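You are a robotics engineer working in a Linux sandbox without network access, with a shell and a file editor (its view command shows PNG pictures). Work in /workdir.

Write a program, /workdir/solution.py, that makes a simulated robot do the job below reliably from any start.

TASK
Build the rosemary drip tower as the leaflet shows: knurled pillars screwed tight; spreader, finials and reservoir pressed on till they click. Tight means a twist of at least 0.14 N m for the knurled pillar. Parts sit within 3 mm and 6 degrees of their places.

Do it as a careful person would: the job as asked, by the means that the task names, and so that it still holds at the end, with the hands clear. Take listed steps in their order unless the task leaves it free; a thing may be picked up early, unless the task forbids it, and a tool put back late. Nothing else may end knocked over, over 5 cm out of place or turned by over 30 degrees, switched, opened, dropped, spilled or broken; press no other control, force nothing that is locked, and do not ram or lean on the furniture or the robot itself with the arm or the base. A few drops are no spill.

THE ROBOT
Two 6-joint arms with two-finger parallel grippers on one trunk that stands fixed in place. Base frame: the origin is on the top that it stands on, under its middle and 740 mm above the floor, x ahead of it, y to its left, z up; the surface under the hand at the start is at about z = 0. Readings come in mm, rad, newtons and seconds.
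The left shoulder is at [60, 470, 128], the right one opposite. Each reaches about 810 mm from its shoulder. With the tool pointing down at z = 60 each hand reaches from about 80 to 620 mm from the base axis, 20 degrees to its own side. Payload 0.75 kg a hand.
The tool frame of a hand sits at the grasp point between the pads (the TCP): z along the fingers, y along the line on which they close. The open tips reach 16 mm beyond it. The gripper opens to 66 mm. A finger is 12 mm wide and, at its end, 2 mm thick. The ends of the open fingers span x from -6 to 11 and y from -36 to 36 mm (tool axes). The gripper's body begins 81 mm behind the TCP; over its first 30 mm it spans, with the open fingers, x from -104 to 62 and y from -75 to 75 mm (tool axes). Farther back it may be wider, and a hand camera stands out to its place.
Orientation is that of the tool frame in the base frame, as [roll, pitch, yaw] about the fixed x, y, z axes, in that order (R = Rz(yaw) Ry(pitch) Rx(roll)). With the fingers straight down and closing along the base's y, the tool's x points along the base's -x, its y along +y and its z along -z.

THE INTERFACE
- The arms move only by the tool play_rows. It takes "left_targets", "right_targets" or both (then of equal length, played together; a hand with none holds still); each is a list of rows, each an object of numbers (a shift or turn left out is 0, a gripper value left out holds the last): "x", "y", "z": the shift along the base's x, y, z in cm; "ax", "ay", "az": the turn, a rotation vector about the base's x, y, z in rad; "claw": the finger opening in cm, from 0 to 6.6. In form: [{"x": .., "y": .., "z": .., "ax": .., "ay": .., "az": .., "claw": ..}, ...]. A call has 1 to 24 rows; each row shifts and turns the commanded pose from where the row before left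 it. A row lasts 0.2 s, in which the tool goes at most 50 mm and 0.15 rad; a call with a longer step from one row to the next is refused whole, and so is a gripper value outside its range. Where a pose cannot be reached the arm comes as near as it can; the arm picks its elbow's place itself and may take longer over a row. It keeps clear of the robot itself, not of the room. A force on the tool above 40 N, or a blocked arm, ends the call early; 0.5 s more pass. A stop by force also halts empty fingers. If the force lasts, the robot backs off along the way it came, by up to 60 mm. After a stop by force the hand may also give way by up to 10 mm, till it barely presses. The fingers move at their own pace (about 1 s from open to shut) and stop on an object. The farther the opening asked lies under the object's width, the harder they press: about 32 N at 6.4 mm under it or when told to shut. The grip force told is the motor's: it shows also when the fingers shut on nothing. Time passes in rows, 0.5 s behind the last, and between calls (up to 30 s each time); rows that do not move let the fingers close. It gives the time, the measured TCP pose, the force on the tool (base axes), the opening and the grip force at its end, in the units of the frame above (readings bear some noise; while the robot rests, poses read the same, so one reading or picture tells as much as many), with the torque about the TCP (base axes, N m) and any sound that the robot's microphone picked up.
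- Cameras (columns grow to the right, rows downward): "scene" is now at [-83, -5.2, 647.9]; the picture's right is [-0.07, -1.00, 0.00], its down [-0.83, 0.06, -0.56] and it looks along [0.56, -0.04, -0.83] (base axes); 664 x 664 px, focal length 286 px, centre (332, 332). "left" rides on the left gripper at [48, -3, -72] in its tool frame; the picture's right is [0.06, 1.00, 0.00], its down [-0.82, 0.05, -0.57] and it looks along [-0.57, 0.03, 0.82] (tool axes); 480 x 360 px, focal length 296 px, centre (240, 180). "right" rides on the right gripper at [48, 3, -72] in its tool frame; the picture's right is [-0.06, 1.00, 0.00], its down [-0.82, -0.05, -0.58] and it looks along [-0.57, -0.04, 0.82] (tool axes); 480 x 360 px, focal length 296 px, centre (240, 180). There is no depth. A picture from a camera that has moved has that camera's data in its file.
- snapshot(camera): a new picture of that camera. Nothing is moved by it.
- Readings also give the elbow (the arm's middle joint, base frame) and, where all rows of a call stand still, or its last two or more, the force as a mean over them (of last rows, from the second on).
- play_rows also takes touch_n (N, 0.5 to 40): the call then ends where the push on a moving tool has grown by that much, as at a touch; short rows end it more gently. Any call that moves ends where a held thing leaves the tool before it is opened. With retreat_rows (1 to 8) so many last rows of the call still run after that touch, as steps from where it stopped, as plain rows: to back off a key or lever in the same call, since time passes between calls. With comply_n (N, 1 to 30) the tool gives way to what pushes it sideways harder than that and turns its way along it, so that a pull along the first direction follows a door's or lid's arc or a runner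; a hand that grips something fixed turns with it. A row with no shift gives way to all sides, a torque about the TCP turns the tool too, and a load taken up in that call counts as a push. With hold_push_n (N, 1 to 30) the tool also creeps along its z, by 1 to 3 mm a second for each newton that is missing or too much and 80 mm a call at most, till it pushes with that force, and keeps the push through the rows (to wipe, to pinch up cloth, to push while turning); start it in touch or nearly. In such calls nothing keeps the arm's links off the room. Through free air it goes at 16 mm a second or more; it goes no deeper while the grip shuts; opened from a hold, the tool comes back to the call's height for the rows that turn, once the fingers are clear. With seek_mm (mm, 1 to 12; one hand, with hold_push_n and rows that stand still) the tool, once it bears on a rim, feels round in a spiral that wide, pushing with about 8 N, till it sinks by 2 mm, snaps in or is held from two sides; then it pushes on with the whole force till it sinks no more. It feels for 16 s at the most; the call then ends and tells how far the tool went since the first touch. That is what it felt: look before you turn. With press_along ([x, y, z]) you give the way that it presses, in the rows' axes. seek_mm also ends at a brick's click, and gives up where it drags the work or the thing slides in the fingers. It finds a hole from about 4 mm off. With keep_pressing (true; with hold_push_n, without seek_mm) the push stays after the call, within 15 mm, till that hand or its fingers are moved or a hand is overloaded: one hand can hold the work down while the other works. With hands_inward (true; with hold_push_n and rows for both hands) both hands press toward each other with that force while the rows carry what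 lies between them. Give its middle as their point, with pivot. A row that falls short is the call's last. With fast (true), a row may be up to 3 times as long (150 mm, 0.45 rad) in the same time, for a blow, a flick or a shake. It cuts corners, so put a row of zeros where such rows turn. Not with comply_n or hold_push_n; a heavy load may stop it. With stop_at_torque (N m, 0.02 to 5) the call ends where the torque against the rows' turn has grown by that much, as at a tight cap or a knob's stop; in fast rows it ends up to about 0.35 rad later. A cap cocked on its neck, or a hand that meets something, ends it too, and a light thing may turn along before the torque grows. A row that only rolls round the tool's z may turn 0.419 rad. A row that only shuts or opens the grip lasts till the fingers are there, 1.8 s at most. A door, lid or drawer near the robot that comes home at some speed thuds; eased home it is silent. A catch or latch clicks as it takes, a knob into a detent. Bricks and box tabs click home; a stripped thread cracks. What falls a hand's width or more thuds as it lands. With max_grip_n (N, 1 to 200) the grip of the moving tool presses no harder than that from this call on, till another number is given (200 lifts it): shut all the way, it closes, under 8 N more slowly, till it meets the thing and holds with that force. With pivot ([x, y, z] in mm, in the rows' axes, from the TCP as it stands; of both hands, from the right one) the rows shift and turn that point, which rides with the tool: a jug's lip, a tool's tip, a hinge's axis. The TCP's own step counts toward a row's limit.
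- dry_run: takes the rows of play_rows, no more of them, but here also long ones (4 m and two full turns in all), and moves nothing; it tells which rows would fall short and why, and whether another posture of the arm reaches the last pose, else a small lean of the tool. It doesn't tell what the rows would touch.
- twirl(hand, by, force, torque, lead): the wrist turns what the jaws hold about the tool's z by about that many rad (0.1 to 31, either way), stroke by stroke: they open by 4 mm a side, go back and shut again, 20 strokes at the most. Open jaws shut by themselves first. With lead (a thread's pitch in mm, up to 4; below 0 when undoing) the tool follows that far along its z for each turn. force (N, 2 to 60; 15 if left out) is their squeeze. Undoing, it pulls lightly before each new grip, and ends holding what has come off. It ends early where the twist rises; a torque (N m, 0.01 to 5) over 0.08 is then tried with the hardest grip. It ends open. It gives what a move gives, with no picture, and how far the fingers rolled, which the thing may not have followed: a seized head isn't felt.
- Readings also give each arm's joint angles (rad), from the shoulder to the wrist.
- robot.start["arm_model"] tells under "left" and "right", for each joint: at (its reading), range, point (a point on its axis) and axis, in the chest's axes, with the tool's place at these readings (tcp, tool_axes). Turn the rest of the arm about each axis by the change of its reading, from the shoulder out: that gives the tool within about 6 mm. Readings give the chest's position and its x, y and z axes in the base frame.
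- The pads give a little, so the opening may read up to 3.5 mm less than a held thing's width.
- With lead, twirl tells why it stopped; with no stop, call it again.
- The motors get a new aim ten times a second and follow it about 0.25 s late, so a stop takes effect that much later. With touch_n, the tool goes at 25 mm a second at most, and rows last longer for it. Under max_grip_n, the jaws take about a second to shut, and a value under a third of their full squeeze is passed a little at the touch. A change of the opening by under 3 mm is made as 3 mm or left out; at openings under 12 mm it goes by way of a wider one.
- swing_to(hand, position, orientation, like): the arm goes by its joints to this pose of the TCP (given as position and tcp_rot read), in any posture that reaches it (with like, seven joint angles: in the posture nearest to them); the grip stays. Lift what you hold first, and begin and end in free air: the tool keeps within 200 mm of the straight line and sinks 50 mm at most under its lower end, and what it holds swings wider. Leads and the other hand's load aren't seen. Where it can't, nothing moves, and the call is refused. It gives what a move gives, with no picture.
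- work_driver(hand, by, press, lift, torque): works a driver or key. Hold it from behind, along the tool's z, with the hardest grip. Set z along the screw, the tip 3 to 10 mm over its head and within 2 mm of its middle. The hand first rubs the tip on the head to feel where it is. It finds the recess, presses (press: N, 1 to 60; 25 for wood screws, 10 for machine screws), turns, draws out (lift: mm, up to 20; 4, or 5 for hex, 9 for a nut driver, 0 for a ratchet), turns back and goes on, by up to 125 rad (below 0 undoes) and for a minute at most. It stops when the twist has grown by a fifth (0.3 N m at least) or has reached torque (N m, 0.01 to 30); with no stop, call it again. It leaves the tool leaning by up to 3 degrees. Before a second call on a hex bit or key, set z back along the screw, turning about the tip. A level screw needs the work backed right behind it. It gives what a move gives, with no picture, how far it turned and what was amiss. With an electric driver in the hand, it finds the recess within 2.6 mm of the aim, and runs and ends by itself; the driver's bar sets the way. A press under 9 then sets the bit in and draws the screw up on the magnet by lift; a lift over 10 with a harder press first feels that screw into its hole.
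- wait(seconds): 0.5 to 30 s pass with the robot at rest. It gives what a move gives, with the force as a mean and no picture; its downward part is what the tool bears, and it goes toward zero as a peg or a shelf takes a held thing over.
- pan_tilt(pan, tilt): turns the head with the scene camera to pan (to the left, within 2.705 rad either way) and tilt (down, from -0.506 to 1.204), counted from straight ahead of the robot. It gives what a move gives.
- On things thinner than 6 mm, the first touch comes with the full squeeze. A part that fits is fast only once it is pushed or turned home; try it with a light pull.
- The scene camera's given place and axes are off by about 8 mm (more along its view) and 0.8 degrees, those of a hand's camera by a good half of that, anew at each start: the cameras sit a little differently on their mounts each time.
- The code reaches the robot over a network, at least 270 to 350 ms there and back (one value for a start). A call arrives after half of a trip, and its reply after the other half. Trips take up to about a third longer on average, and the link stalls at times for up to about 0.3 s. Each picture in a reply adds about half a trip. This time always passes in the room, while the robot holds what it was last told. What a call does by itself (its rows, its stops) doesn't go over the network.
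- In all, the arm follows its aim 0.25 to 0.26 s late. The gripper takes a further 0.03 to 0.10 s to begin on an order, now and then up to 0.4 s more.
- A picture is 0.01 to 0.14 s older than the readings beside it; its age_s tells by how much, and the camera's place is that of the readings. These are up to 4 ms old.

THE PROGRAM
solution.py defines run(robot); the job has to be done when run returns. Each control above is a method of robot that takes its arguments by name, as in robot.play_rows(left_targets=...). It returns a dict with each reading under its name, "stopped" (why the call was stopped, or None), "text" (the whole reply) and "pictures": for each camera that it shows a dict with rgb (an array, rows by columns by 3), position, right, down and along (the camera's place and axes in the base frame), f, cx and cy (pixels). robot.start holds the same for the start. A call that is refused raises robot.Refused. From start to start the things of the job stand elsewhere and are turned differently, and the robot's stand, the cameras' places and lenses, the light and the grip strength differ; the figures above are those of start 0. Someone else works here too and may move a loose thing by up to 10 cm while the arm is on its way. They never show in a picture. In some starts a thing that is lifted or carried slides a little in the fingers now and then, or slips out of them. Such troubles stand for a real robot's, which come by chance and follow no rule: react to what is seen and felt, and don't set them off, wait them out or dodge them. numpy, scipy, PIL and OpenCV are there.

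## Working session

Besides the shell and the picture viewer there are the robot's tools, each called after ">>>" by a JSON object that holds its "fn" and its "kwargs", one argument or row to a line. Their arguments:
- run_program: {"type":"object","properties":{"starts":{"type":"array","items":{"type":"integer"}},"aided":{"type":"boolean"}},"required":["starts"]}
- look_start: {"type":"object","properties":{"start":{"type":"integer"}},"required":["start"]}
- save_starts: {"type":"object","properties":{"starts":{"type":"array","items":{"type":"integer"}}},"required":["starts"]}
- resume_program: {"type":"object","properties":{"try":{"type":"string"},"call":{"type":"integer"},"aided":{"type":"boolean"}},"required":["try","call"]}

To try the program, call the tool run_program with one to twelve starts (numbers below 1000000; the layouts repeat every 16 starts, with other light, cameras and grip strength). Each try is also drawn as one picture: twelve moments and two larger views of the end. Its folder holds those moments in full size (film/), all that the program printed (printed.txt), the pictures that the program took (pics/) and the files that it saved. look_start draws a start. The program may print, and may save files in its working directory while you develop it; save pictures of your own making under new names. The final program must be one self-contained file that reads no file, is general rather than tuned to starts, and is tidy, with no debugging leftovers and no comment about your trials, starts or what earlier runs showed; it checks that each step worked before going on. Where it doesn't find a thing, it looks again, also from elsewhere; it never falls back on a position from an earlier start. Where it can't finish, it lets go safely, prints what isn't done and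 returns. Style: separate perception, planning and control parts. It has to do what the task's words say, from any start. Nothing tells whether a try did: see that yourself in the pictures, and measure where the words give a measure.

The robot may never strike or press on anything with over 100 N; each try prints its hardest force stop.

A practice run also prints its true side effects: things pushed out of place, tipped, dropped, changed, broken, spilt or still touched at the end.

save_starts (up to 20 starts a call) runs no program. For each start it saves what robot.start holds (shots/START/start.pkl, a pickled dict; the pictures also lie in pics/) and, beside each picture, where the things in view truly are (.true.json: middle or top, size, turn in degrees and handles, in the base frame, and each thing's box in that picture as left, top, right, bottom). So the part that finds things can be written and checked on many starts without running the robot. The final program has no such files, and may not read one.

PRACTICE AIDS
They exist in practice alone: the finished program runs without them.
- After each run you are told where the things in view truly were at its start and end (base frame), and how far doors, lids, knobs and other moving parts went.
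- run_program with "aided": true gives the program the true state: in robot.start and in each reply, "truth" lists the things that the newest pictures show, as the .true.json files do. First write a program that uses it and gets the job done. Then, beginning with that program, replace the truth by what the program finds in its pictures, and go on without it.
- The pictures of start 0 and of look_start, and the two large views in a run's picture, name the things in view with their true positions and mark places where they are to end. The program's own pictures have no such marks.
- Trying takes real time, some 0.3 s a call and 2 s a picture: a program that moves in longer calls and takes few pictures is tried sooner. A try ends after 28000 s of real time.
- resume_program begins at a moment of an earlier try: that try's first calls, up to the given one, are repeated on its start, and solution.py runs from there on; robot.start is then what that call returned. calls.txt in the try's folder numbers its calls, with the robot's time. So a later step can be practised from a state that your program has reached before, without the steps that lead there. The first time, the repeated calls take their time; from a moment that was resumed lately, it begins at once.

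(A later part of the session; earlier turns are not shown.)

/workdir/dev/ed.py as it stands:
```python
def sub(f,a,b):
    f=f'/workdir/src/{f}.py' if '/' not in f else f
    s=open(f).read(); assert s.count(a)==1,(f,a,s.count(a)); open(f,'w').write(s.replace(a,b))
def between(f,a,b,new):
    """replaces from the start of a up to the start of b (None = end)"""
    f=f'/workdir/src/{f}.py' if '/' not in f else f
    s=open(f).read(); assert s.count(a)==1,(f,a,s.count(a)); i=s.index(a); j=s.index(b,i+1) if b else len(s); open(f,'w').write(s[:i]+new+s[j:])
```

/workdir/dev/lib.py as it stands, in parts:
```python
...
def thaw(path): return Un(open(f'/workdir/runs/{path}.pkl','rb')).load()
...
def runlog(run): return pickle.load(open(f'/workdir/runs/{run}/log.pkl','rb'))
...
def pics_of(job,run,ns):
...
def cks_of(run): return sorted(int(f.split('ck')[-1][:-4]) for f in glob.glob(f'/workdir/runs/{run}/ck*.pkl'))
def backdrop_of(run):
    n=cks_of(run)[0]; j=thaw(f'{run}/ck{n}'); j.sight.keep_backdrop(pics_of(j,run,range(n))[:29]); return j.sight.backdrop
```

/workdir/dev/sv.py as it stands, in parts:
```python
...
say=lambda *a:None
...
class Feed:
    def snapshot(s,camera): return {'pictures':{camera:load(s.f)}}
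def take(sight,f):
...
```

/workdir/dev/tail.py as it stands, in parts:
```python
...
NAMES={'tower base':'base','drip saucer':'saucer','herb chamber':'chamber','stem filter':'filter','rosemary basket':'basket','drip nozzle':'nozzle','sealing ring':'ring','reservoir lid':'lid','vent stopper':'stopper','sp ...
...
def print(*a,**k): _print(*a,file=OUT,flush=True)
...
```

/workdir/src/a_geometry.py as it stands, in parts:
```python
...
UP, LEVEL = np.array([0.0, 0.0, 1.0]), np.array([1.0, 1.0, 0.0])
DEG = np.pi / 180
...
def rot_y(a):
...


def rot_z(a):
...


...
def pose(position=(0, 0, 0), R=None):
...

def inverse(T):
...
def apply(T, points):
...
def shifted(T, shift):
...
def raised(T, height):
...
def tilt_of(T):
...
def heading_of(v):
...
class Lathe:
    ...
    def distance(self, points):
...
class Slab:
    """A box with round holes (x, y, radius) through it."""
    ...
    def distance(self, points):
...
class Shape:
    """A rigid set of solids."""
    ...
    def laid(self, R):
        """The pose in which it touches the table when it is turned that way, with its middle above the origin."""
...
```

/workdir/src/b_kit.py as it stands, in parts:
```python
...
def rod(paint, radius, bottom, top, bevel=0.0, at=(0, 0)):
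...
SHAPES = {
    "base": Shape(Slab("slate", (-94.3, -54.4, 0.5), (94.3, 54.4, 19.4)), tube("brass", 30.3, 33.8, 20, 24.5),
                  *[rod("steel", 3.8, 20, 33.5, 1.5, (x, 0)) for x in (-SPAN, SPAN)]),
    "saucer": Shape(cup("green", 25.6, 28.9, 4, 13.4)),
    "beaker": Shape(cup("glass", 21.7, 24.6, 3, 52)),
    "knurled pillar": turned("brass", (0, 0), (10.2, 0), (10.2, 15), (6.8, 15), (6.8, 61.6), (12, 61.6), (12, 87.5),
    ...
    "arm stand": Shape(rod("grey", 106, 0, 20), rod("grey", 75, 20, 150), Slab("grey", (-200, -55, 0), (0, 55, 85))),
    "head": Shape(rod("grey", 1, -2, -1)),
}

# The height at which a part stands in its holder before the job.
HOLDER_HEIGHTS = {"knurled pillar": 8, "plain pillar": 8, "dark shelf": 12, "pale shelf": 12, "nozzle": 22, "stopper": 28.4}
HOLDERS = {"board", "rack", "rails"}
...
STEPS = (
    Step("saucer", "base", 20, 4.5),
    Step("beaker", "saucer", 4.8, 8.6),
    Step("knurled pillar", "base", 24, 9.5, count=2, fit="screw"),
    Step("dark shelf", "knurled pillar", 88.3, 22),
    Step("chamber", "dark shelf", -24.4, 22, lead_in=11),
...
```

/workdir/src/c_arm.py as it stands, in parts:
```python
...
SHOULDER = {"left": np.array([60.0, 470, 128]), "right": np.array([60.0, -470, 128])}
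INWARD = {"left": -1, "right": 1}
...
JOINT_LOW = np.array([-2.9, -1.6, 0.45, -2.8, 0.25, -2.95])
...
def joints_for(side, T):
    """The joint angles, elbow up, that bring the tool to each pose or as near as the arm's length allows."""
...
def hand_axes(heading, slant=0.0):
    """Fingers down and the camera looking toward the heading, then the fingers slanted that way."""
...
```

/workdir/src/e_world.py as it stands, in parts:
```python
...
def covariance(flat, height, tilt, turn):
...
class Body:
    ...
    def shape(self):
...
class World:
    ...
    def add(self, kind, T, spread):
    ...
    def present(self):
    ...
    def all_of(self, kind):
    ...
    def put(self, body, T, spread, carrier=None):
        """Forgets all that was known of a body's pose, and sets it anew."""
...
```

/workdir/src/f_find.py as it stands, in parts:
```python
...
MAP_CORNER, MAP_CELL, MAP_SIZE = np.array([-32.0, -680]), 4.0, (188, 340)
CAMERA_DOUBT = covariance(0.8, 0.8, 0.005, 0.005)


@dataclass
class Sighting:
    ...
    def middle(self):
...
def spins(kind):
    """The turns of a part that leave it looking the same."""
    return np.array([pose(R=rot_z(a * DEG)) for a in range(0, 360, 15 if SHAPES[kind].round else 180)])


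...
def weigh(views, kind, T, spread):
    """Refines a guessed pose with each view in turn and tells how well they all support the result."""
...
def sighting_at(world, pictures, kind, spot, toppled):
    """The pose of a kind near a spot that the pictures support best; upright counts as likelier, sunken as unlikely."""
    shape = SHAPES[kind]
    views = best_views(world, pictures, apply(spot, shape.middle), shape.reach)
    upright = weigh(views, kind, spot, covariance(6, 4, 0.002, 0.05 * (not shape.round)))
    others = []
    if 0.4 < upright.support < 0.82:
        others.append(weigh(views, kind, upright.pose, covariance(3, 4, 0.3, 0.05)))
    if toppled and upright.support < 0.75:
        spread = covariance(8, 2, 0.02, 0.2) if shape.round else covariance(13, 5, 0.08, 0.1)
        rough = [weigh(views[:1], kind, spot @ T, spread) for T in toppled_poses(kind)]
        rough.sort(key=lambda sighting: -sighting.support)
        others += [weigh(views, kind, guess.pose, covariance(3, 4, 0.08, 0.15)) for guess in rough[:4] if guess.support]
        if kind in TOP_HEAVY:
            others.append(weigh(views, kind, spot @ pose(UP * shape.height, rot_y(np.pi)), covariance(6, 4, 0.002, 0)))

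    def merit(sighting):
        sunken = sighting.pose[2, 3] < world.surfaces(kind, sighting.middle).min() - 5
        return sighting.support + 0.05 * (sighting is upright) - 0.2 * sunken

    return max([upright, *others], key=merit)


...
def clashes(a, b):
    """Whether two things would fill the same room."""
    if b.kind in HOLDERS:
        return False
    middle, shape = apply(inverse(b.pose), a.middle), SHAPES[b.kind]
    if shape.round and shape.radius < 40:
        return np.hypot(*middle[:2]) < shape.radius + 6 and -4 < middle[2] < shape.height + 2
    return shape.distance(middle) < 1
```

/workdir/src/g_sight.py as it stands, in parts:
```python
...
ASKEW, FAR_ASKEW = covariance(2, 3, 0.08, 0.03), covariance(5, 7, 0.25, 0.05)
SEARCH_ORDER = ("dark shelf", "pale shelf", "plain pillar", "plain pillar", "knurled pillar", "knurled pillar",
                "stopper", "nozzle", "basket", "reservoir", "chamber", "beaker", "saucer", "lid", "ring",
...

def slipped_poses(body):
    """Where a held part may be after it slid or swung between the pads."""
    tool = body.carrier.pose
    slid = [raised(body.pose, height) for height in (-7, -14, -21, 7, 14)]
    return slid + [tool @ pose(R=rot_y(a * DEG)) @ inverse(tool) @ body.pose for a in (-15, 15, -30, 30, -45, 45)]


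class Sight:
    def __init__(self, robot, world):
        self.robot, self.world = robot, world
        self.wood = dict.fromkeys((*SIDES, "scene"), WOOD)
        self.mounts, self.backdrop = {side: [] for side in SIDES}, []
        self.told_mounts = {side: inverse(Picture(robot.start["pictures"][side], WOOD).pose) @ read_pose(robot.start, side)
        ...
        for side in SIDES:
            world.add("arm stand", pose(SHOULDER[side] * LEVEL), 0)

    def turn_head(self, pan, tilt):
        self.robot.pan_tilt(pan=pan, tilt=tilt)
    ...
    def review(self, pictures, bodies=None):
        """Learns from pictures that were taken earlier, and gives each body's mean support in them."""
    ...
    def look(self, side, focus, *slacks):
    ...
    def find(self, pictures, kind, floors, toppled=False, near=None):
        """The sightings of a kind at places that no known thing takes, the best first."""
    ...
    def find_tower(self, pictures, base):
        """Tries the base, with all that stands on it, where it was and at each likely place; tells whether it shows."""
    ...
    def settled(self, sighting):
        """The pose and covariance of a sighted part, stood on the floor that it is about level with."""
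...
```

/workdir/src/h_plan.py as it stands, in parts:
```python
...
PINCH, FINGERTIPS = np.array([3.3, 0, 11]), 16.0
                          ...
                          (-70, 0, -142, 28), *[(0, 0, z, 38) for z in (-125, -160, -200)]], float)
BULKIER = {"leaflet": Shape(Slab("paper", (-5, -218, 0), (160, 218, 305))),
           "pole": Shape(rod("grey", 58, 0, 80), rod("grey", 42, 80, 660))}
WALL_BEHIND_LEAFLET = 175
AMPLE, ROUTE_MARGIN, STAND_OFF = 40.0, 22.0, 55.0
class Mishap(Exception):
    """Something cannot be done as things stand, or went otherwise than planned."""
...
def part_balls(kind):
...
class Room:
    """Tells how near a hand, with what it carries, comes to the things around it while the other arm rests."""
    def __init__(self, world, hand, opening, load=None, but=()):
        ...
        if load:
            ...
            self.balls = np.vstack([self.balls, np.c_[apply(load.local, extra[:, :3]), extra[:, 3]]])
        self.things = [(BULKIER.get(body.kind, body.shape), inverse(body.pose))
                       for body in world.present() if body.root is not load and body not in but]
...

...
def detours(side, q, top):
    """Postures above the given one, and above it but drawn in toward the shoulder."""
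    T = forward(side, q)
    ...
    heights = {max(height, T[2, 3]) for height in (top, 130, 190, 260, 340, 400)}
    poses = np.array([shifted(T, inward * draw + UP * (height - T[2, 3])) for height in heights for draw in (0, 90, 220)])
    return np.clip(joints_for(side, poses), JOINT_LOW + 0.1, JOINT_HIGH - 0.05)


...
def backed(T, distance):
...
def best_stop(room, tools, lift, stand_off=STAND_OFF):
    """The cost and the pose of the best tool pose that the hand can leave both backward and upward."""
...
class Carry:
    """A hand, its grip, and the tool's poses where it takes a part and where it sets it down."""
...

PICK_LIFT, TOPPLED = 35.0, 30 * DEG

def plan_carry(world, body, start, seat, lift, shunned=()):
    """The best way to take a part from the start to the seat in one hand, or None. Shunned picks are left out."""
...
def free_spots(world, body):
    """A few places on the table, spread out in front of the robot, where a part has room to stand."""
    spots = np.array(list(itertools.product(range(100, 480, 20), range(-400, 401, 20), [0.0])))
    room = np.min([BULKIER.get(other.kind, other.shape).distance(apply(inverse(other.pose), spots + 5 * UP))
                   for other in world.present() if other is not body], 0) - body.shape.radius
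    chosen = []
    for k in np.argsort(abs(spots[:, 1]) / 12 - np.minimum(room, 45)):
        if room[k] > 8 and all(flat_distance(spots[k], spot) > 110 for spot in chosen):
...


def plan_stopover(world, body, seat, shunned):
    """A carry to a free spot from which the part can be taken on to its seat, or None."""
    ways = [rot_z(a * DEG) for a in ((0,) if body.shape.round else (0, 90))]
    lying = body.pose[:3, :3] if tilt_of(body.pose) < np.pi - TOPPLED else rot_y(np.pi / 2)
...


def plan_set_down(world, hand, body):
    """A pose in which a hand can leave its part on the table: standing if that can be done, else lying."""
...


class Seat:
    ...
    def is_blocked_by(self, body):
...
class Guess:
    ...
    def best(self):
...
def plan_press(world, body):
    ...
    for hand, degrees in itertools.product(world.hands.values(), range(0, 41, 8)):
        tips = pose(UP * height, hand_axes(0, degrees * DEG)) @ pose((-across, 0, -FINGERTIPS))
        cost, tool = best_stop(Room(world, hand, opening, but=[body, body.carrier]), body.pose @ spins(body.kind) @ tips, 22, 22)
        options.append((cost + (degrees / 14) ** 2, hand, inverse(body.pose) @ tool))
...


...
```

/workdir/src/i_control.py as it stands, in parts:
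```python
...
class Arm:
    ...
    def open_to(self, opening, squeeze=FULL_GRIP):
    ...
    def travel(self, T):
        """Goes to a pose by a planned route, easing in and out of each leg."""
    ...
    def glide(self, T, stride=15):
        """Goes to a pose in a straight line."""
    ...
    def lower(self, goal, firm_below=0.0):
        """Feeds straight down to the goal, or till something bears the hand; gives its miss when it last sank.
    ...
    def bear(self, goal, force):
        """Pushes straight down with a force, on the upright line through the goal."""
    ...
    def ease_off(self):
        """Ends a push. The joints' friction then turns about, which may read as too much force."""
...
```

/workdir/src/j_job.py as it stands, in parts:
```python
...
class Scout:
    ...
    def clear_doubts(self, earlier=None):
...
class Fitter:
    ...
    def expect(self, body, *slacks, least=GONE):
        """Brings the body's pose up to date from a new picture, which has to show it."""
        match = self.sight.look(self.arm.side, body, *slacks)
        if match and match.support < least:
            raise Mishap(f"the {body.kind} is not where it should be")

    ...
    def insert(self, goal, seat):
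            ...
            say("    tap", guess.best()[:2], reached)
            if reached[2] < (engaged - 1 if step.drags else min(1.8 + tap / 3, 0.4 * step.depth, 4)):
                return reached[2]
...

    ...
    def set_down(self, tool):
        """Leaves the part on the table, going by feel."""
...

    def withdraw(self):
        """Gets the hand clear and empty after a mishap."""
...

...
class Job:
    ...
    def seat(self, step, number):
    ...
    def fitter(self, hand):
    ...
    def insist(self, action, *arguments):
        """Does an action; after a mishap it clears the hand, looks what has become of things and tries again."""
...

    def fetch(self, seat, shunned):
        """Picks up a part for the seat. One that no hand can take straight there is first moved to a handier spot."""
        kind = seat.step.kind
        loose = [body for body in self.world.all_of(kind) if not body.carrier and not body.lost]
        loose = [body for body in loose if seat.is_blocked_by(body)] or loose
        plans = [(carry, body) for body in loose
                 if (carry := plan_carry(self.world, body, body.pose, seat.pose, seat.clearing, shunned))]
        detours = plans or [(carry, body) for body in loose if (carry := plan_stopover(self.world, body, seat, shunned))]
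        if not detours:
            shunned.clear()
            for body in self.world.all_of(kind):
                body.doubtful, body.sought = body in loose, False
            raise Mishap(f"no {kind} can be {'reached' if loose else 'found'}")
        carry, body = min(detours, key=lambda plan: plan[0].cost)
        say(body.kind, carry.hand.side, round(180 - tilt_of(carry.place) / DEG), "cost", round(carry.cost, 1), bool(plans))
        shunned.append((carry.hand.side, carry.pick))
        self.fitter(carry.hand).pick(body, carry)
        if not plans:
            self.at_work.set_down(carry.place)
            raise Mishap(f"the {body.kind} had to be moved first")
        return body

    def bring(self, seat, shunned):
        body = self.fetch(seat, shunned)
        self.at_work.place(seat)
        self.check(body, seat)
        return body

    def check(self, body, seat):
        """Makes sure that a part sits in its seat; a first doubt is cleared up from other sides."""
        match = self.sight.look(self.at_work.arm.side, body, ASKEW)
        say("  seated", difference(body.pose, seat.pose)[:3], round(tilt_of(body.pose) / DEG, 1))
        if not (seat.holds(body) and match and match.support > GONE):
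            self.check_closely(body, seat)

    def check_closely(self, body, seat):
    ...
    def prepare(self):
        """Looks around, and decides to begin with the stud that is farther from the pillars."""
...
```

```bash
cd /workdir; grep -n "def hand_axes" -A6 src/c_arm.py; grep -n "BULKIER\|\"leaflet\"" src/*.py | cut -c1-170; cd dev; cat > /tmp/e3.py <<'E'
from ed import *
# hidden views are no evidence
sub('j_job','''        """Brings the body's pose up to date from a new picture, which has to show it."""
        match = self.sight.look(self.arm.side, body, *slacks)
        if match and match.support < least:''','''        """Brings the body's pose up to date from a new picture, which has to show it unless it is mostly hidden."""
        match = self.sight.look(self.arm.side, body, *slacks)
        if match and match.share > 0.3 and match.support < least:''')
sub('j_job','min(1.8 + tap / 3, 0.4 * step.depth, 4)):','min(max(1.8, step.depth / 6) + tap / 3, 0.4 * step.depth, 4)):')
# bulk
between('h_plan','BULKIER = {','WALL_BEHIND','')
sub('b_kit','''
# The height at which a part stands''','''# The room that has to be left to some things is more than what shows of them.
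BULKS = {**SHAPES, "leaflet": Shape(Slab("paper", (-5, -218, 0), (160, 218, 305))),
         "pole": Shape(rod("grey", 58, 0, 80), rod("grey", 42, 80, 660))}

# The height at which a part stands''')
sub('b_kit','''    "head": Shape''','''    "next place": Shape(Slab("paper", (0, -250, 0), (160, 250, 305))),
    "head": Shape''')
sub('h_plan','BULKIER.get(body.kind, body.shape)','BULKS[body.kind]')
sub('h_plan','BULKIER.get(other.kind, other.shape)','BULKS[other.kind]')
sub('f_find','middle, shape = apply(inverse(b.pose), a.middle), SHAPES[b.kind]','middle, shape = apply(inverse(b.pose), a.middle), BULKS[b.kind]')
sub('g_sight','''            world.add("arm stand", pose(SHOULDER[side] * LEVEL), 0)
''','''            world.add("arm stand", pose(SHOULDER[side] * LEVEL), 0)
            world.add("next place", pose(SHOULDER[side] * LEVEL + NEXT_PLACE * [1, -INWARD[side], 1], rot_y(30 * DEG)), 0)
''')
sub('g_sight','''

def slipped_poses''','''# Outward and ahead of either shoulder, other people's leaflets stand on the table.
NEXT_PLACE = np.array([400.0, 340, 0])


def slipped_poses''')
# spots away from the pole, early exit
sub('h_plan','range(100, 480, 20)','range(140, 480, 20)')
sub('h_plan','np.minimum(room, 45)','np.minimum(room, 60)')
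sub('h_plan','''    ways = [rot_z(a * DEG) for a in ((0,) if body.shape.round''','''    if not plan_carry(world, body, body.pose, body.pose, PICK_LIFT, shunned):
        return None
    ways = [rot_z(a * DEG) for a in ((0,) if body.shape.round''')
# back out first
sub('h_plan','''    """Postures above the given one, and above it but drawn in toward the shoulder."""''','''    """Postures above the given one, above it but drawn in toward the shoulder, and back along the fingers."""''')
sub('h_plan','''    poses = np.array([shifted(T, inward * draw + UP * (height - T[2, 3])) for height in heights for draw in (0, 90, 220)])
    return np.clip(joints_for(side, poses), JOINT_LOW''','''    poses = [shifted(T, inward * draw + UP * (height - T[2, 3])) for height in heights for draw in (0, 90, 220)]
    return np.clip(joints_for(side, np.array([*poses, backed(T, 80), backed(T, 140)])), JOINT_LOW''')
# drag
sub('h_plan','''def plan_set_down(''','''def fingertips_at(point, degrees, across=PINCH[0]):
    """The tool's pose in which a place across its fingertips (the tool's x) is at the point."""
    return pose(point, hand_axes(0, degrees * DEG)) @ pose((-across, 0, -FINGERTIPS))


def plan_drag(world, body):
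    """A way to draw a hemmed-in part into the open with the shut fingertips on its top, or None."""
    points = apply(body.pose, part_balls(body.kind)[:, :3])
    points = points[points[:, 2] > body.middle[2]]
    plumb = body.middle + np.outer(np.arange(-10, body.shape.reach), UP)
    top = max(plumb, key=lambda point: min(0, 6 - body.shape.distance(apply(inverse(body.pose), point))) * 100 + point[2]) - 6 * UP
    tips = [pose(top) @ spins("ring") @ fingertips_at((0, 0, 0), degrees) for degrees in (0, 16, 32)]

    def clearance(step):
        return min(BULKS[other.kind].distance(apply(inverse(other.pose), points + step)).min()
                   for other in world.present() if other is not body)

    headings = heading_of(body.pose[:3, 2]) + np.arange(0, 360, 180 if tilt_of(body.pose) > TOPPLED else 30) * DEG
    steps = [rot_z(heading) @ (length, 0, 0) for heading in headings for length in (40, 70)]
    steps = [step for step in steps if min(clearance(step * share) for share in (0.3, 0.6, 1)) > clearance(0) - 3]
    for step, tools, hand in itertools.product(sorted(steps, key=lambda step: -clearance(step)), tips, world.hands.values()):
        room = Room(world, hand, 0, but=[body])
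        cost, tool = best_stop(room, tools, PICK_LIFT, 22)
        if cost + best_stop(room, shifted(tool, step)[None], PICK_LIFT, 22)[0] < np.inf:
            return Carry(hand, None, tool, shifted(tool, step), cost)


def plan_set_down(''')
sub('h_plan','''        tips = pose(UP * height, hand_axes(0, degrees * DEG)) @ pose((-across, 0, -FINGERTIPS))
''','''        tips = fingertips_at(UP * height, degrees, across)
''')
sub('j_job','''    def withdraw(self):''','''    def drag(self, body, carry):
        """Draws a part over the table, bearing on it lightly with the shut fingertips."""
        arm = self.arm
        arm.travel(raised(carry.pick, PICK_LIFT))
        arm.open_to(0)
        arm.glide(raised(carry.pick, 8), 6)
        body.doubtful = True
        arm.lower(raised(carry.pick, -8))
        for line in np.linspace(carry.pick, carry.place, 8):
            arm.bear(line, 5)
        body.local = shifted(body.local, (carry.place - carry.pick)[:3, 3])
        arm.ease_off()
        arm.glide(raised(self.hand.pose, PICK_LIFT), 8)

    def withdraw(self):''')
between('j_job','    def fetch(self, seat, shunned):','    def bring(self','''    def fetch(self, seat, shunned):
        """Picks up a part for the seat."""
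        loose = [body for body in self.world.all_of(seat.step.kind) if not body.carrier and not body.lost]
        loose = [body for body in loose if seat.is_blocked_by(body)] or loose
        plans = [(carry, body) for body in loose
                 if (carry := plan_carry(self.world, body, body.pose, seat.pose, seat.clearing, shunned))]
        if not plans:
            raise Mishap(self.make_handy(loose, seat, shunned))
        carry, body = min(plans, key=lambda plan: plan[0].cost)
        self.pick(body, carry, shunned)
        return body

    def pick(self, body, carry, shunned):
        say(body.kind, carry.hand.side, round(180 - tilt_of(carry.place) / DEG), "cost", round(carry.cost, 1))
        shunned.append((carry.hand.side, carry.pick))
        self.fitter(carry.hand).pick(body, carry)

    def make_handy(self, loose, seat, shunned):
        """Moves a part that no hand can take straight to its seat to a handier spot, and tells how that went."""
        kind = seat.step.kind
        for body in loose:
            if carry := plan_stopover(self.world, body, seat, shunned):
                self.pick(body, carry, shunned)
                self.at_work.set_down(carry.place)
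                return f"the {kind} had to be moved first"
        shunned.clear()
        for body in self.world.all_of(kind):
            body.doubtful, body.sought = body in loose, False
        for body in loose:
            if body.inspected and (carry := plan_drag(self.world, body)):
                self.fitter(carry.hand).drag(body, carry)
                return f"the {kind} had to be drawn into the open"
        return f"no {kind} can be {'reached' if loose else 'found'}"

''')
# end for end
sub('f_find','''    return max([upright, *others], key=merit)
''','''    best = max([upright, *others], key=merit)
    if shape.round and abs(best.pose[2, 2]) < 0.5 and 0.4 < best.support < 0.75:
        flipped = best.pose @ pose(UP * shape.solids[0].high[2], rot_y(np.pi))
        others = [weigh(views, kind, T, covariance(5, 3, 0.12, 0.1)) for T in (best.pose, flipped)]
    return max([best, *others], key=merit)
''')
E
PYTHONPATH=. python /tmp/e3.py; grep -n "INWARD =" ../src/*.py; cat > /tmp/d1.py <<'E'
exec(open('/workdir/dev/sv.py').read())
for run,kind,T in (('048_start71','beaker',None),('048_start72','saucer',None)):
    n=cks_of(run)[-1]; j=thaw(f'{run}/ck{n}'); W=j.world; b=W.all_of(kind)[0]; b.lost=True
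    if run.endswith('71'):
        s=W.all_of('saucer')[0]
    ns=[l[0] for l in runlog(run)[0] if l[1]=='snapshot'][-4:-1]
    P=pics_of(j,run,ns); j.sight.review(P); f=j.sight.find(P,kind,[2],True)[0]; W.put(b,*j.sight.settled(f)); print(kind,b.middle,f.support)
    t=time.time(); c=plan_drag(W,b); print(c and (c.hand.side,c.pick[:3,3],c.pick[:3,2],(c.place-c.pick)[:3,3],c.cost),time.time()-t)
    t=time.time(); T=shifted(b.pose,(c.place-c.pick)[:3,3]); k=plan_carry(W,b,T,T,35); print(k and k.cost,time.time()-t)
    t=time.time(); print(plan_stopover(W,b,j.seat([s for s in STEPS if s.kind==kind][0],0),[]),time.time()-t)
E
python /tmp/d1.py
```

```text
70:def hand_axes(heading, slant=0.0):
71-    """Fingers down and the camera looking toward the heading, then the fingers slanted that way."""
72-    return rot_z(heading) @ rot_y(-slant) @ FINGERS_DOWN
73-
74-
src/b_kit.py:57:    "leaflet": Shape(Slab("paper", (0, -210, 0), (2, 210, 298))),
src/g_sight.py:220:            match = match_shape(picture, SHAPES["leaflet"], T, covariance(25, 1, 0.01, 0.02))
src/g_sight.py:221:            return self.world.add("leaflet", match.pose if match else T, covariance(12, 1, 0.01, 0.02))
src/h_plan.py:15:BULKIER = {"leaflet": Shape(Slab("paper", (-5, -218, 0), (160, 218, 305))),
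src/h_plan.py:61:        self.things = [(BULKIER.get(body.kind, body.shape), inverse(body.pose))
src/h_plan.py:63:        self.wall = min([body.pose[0, 3] + WALL_BEHIND_LEAFLET for body in world.all_of("leaflet")], default=np.inf)
src/h_plan.py:234:    room = np.min([BULKIER.get(other.kind, other.shape).distance(apply(inverse(other.pose), spots + 5 * UP))
../src/c_arm.py:7:INWARD = {"left": -1, "right": 1}
beaker [194.4  -97.49  24.67] 0.7511251678879642
('right', array([194.4 , -94.19,  64.67]), array([ 0.,  0., -1.]), array([ -1.98, -69.97,   0.  ]), np.float64(0.3885554505041257)) 0.06690168380737305
14.387486251473312 0.45394349098205566
None 0.7288594245910645
saucer [ 486.04 -309.81    6.7 ] 0.5576865882887614
('right', array([ 486.04, -313.11,   19.7 ]), array([ 0.,  0., -1.]), array([ 47.82, -51.12,   0.  ]), np.float64(10.970033069239165)) 0.14344549179077148
7.3803303716682835 0.292712926864624
None 0.40903735160827637
```

```bash
cd /workdir/dev; cat > /tmp/e4.py <<'E'
from ed import *
between('h_plan','def plan_drag(','def plan_set_down(','''def open_ways(world, body):
    """The steps by which a part can slide over the table, those into the most room first. One that lies goes endwise."""
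    points = apply(body.pose, part_balls(body.kind)[:, :3])
    points = points[points[:, 2] > body.middle[2]]

    def room_after(step):
        return min(BULKS[other.kind].distance(apply(inverse(other.pose), points + step)).min()
                   for other in world.present() if other is not body)

    headings = heading_of(body.pose[:3, 2]) + np.arange(0, 360, 180 if tilt_of(body.pose) > TOPPLED else 30) * DEG
    steps = [rot_z(heading) @ (length, 0, 0) for heading in headings for length in (40, 70)]
    steps = [step for step in steps if min(room_after(step * share) for share in (0.3, 0.6, 1)) > room_after(0) - 3]
    return sorted(steps, key=room_after, reverse=True)


def plan_drag(world, body):
    """Where the shut fingertips hover just above a hemmed-in low part, and where they draw it to; or None."""
    plumb = body.middle + np.outer(np.arange(-10, body.shape.reach + 8), UP)
    gaps = body.shape.distance(apply(inverse(body.pose), plumb))
    hover = pose(plumb[gaps < max(gaps.min(), 5) + 1][-1])
    steps = open_ways(world, body) if body.middle[2] < LOW_DOWN else []
    for step, degrees, hand in itertools.product(steps, (0, 16, 32), world.hands.values()):
        cost, tool = best_stop(Room(world, hand, 0), hover @ ALL_ROUND @ fingertips_at(0, degrees), PICK_LIFT, 22)
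        if cost + best_stop(Room(world, hand, 0, but=[body]), shifted(tool, step)[None], PICK_LIFT, 22)[0] < np.inf:
            return Carry(hand, None, tool, shifted(tool, step), cost)


''')
sub('h_plan','PICK_LIFT, TOPPLED = 35.0, 30 * DEG','PICK_LIFT, LOW_DOWN, TOPPLED = 35.0, 38.0, 30 * DEG')
between('h_plan','def fingertips_at(','def open_ways','''def fingertips_at(height, degrees, across=PINCH[0]):
    """The tool's pose in which a place across its fingertips (the tool's x) is at that height above the origin."""
    return pose(UP * height, hand_axes(0, degrees * DEG)) @ pose((-across, 0, -FINGERTIPS))


''')
sub('h_plan','fingertips_at(UP * height, degrees, across)','fingertips_at(height, degrees, across)')
sub('f_find','''    return np.array([pose(R=rot_z(a * DEG)) for a in range(0, 360, 15 if SHAPES[kind].round else 180)])''','''    return ALL_ROUND if SHAPES[kind].round else ALL_ROUND[::12]''')
sub('f_find','''CAMERA_DOUBT = covariance(0.8, 0.8, 0.005, 0.005)
''','''CAMERA_DOUBT = covariance(0.8, 0.8, 0.005, 0.005)
ALL_ROUND = np.array([pose(R=rot_z(a * DEG)) for a in range(0, 360, 15)])
''')
sub('j_job','''        arm.travel(raised(carry.pick, PICK_LIFT))
        arm.open_to(0)
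        arm.glide(raised(carry.pick, 8), 6)
        body.doubtful = True
        arm.lower(raised(carry.pick, -8))
''','''        arm.open_to(0)
        arm.travel(raised(carry.pick, PICK_LIFT))
        arm.glide(carry.pick, 6)
        arm.lower(raised(carry.pick, -13))
''')
E
PYTHONPATH=. python /tmp/e4.py; python /tmp/d1.py; cat > /tmp/d2.py <<'E'
exec(open('/workdir/dev/sv.py').read())
run='048_start74'; j=thaw(f'{run}/ck985'); W=j.world
b=[p for p in W.all_of('plain pillar') if not p.carrier][0]; b.lost=True
P=pics_of(j,run,range(1046,1068)); print(len(P))
base=W.all_of('base')[0]; j.sight.find_tower(P[:3],base); P=P[-3:]; j.sight.review(P)
for pt in (np.array([282.3,60.5,13.7]),):
    for s in j.sight.find(P,b.kind,[2],True,pt): print(s.middle,s.pose[:3,2],s.support)
E
python /tmp/d2.py
```

```text
beaker [194.4  -97.49  24.67] 0.7511251678879642
('right', array([194.4 , -94.19,  70.67]), array([ 0.,  0., -1.]), array([ -1.98, -69.97,   0.  ]), np.float64(4.569205563897608)) 0.06426048278808594
14.387486251473312 0.42928218841552734
None 0.7012341022491455
saucer [ 486.04 -309.81    6.7 ] 0.5576865882887614
('right', array([ 486.04, -313.11,   25.7 ]), array([ 0.,  0., -1.]), array([ 47.82, -51.12,   0.  ]), np.float64(11.247907579703364)) 0.14524483680725098
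7.3803303716682835 0.28274059295654297
None 0.39821338653564453
2
[286.09 121.26  14.52] [0.04 0.99 0.13] 0.6517272582620527
```

```bash
cd /workdir; cat > dev/x8.py <<'E'
# drag test
def experiment(job):
    k0=int(os.path.basename(os.getcwd()).split('start')[1]); job.prepare(); W=job.world
    def truth(kind,near):
        T=[t for t in job.robot.snapshot(camera='scene').get('truth') or [] if NAMES.get(t['name'],t['name'])==kind]
        return min([np.array(t['centre']) for t in T],key=lambda c:np.linalg.norm(c-near),default=near*0)
    def lay(b):
        for spot,a in itertools.product(free_spots(W,b),range(0,360,60)):
            c=plan_carry(W,b,b.pose,shifted(b.shape.laid(rot_z(a*DEG)@rot_y(np.pi/2)),spot),35)
            if c: job.pick(b,c,[]); job.at_work.set_down(c.place); return
    def drag(b):
        c=plan_drag(W,b)
        if not c: return print('DRAG none',b.kind)
        p0=b.middle; b.doubtful=True; job.fitter(c.hand).drag(b,c); job.at_work.withdraw(); job.scout.clear_doubts()
        print('DRAG',b.kind,'tilt',round(tilt_of(b.pose)/DEG),'asked',(c.place-c.pick)[:2,3],'went',(b.middle-p0)[:2],'lost' if b.lost else '')
    for kind in (('saucer','ring','finial','beaker','plain pillar'),('lid','spreader','basket','reservoir','filter','knurled pillar'))[k0%2]:
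        b=W.all_of(kind)[0]
        if kind in ('beaker','plain pillar','reservoir','filter','knurled pillar'): job.insist(lay,b)
        job.insist(drag,b)
E
KEEP=0 EXP=dev/x8.py ./mk
```

```text
(no output)
```

>>> {"fn": "run_program", "kwargs": {
  "starts": [70,71],
  "aided": true
}}

```text
start 70: the program ran to its end; ended at 531 s after 315 calls; force stops 0; side effects: none; picture: runs/049_start70/film.png
truly, at the start (base frame, mm): tower base middle [280.0, 2.0, 17.0], turned -88.0 degrees; drip saucer middle [238.0, -232.0, 7.0], turned 62.0 degrees; beaker middle [349.0, -198.0, 26.0], turned 66.0 degrees; plain pillar middle [420.0, 155.0, 58.0], turned -90.0 degrees; plain pillar middle [345.0, 155.0, 58.0], turned -90.0 degrees; dark shelf middle [392.0, 11.0, 16.0], turned -90.0 degrees; pale shelf middle [468.0, 11.0, 16.0], turned -90.0 degrees; herb chamber middle [241.0, -148.0, 31.0], turned -6.0 degrees; stem filter middle [87.0, -176.0, 35.0], turned -163.0 degrees; rosemary basket middle [512.0, 312.0, 19.0], turned 50.0 degrees; drip nozzle middle [444.0, -230.0, 46.0], turned -92.0 degrees; sealing ring middle [364.0, 360.0, 4.0], turned -117.0 degrees; reservoir lid middle [363.0, -381.0, 8.0], turned 168.0 degrees; vent stopper middle [441.0, -290.0, 41.0], turned -92.0 degrees; knurled pillar middle [420.0, 295.0, 63.0], turned -90.0 degrees; finial middle [481.0, 182.0, 11.0], turned -141.0 degrees
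truly, at the end (base frame, mm): tower base middle [280.0, 2.0, 17.0], turned -88.0 degrees; drip saucer middle [232.0, -298.0, 7.0], turned 62.0 degrees; beaker middle [134.0, 61.0, 25.0], turned 90.0 degrees; plain pillar middle [155.0, 205.0, 9.0], turned -90.0 degrees; plain pillar middle [345.0, 155.0, 58.0], turned -90.0 degrees; dark shelf middle [392.0, 11.0, 16.0], turned -90.0 degrees; pale shelf middle [468.0, 11.0, 16.0], turned -90.0 degrees; herb chamber middle [241.0, -148.0, 31.0], turned -6.0 degrees; stem filter middle [87.0, -176.0, 35.0], turned -163.0 degrees; rosemary basket middle [512.0, 312.0, 19.0], turned 50.0 degrees; drip nozzle middle [444.0, -230.0, 46.0], turned -92.0 degrees; reservoir lid middle [363.0, -381.0, 8.0], turned 168.0 degrees; vent stopper middle [441.0, -290.0, 41.0], turned -92.0 degrees; knurled pillar middle [420.0, 295.0, 63.0], turned -90.0 degrees; finial middle [491.0, 201.0, 10.0], turned 104.0 degrees; knurled pillar middle [420.0, 225.0, 63.0], turned -90.0 degrees
cpu 41 calls 315 DRAG plain pillar tilt 90 asked [-70.    0.2] went [-0.1 45.7]

start 71: the program ran to its end; ended at 631 s after 374 calls; force stops 0; side effects: none; picture: runs/049_start71/film.png
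truly, at the start (base frame, mm): tower base middle [189.0, 57.0, 17.0], turned 83.0 degrees; drip saucer middle [152.0, -115.0, 7.0], turned 81.0 degrees; beaker middle [70.0, -170.0, 26.0], turned 89.0 degrees; plain pillar middle [370.0, 205.0, 58.0], turned -90.0 degrees; plain pillar middle [295.0, 205.0, 58.0], turned -90.0 degrees; dark shelf middle [327.0, 66.0, 16.0], turned -98.0 degrees; pale shelf middle [402.0, 56.0, 16.0], turned -98.0 degrees; herb chamber middle [292.0, -228.0, 31.0], turned 100.0 degrees; stem filter middle [493.0, -281.0, 35.0], turned -154.0 degrees; rosemary basket middle [230.0, 317.0, 27.0], turned -68.0 degrees; drip nozzle middle [405.0, -198.0, 46.0], turned -94.0 degrees; sealing ring middle [461.0, 288.0, 4.0], turned 0.0 degrees; reservoir lid middle [102.0, -300.0, 8.0], turned 139.0 degrees; vent stopper middle [401.0, -258.0, 41.0], turned -94.0 degrees; knurled pillar middle [370.0, 345.0, 63.0], turned -90.0 degrees; finial middle [239.0, 396.0, 9.0], turned -4.0 degrees
truly, at the end (base frame, mm): tower base middle [189.0, 57.0, 17.0], turned 83.0 degrees; drip saucer middle [152.0, -115.0, 7.0], turned 81.0 degrees; beaker middle [70.0, -170.0, 26.0], turned 89.0 degrees; plain pillar middle [370.0, 205.0, 58.0], turned -90.0 degrees; plain pillar middle [295.0, 205.0, 58.0], turned -90.0 degrees; dark shelf middle [327.0, 66.0, 16.0], turned -98.0 degrees; pale shelf middle [402.0, 56.0, 16.0], turned -98.0 degrees; herb chamber middle [292.0, -228.0, 31.0], turned 100.0 degrees; stem filter middle [301.0, -344.0, 10.0], turned 31.0 degrees; rosemary basket middle [184.0, 329.0, 26.0], turned -119.0 degrees; drip nozzle middle [405.0, -198.0, 46.0], turned -94.0 degrees; sealing ring middle [461.0, 288.0, 4.0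], turned 0.0 degrees; reservoir lid middle [159.0, -275.0, 8.0], turned 137.0 degrees; vent stopper middle [401.0, -258.0, 41.0], turned -94.0 degrees; knurled pillar middle [220.0, -183.0, 12.0], turned 144.0 degrees; knurled pillar middle [370.0, 275.0, 63.0], turned -90.0 degrees
cpu 35 calls 374 DRAG none knurled pillar
```

```bash
cd /workdir && ls && grep -E "DRAG|Trying" runs/049_start7[01]/out.txt | head -60
```

```text
dev
fin
mk
pics
runs
shots
sol_v025.py
sol_v032.py
sol_v036.py
sol_v040.py
sol_v044.py
solution.py
src
start0
runs/049_start70/out.txt:DRAG saucer tilt 0 asked [ -5.1 -69.8] went [ -6.5 -66. ] 
runs/049_start70/out.txt:DRAG ring tilt 0 asked [-8.3 69.5] went [85.4 12.9] 
runs/049_start70/out.txt:DRAG finial tilt 118 asked [15.6 68.2] went [10.7 19.8] 
runs/049_start70/out.txt:DRAG none beaker
runs/049_start70/out.txt:DRAG plain pillar tilt 90 asked [-70.    0.2] went [-0.1 45.7] 
runs/049_start71/out.txt:DRAG lid tilt 0 asked [64.3 27.6] went [57.2 25.5] 
runs/049_start71/out.txt:DRAG none spreader
runs/049_start71/out.txt:DRAG basket tilt 0 asked [-68.5  14.5] went [-68.5  14.6] lost
runs/049_start71/out.txt:DRAG none reservoir
runs/049_start71/out.txt:Trying again: the filter is not where it should be.
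runs/049_start71/out.txt:DRAG none filter
runs/049_start71/out.txt:DRAG none knurled pillar
```

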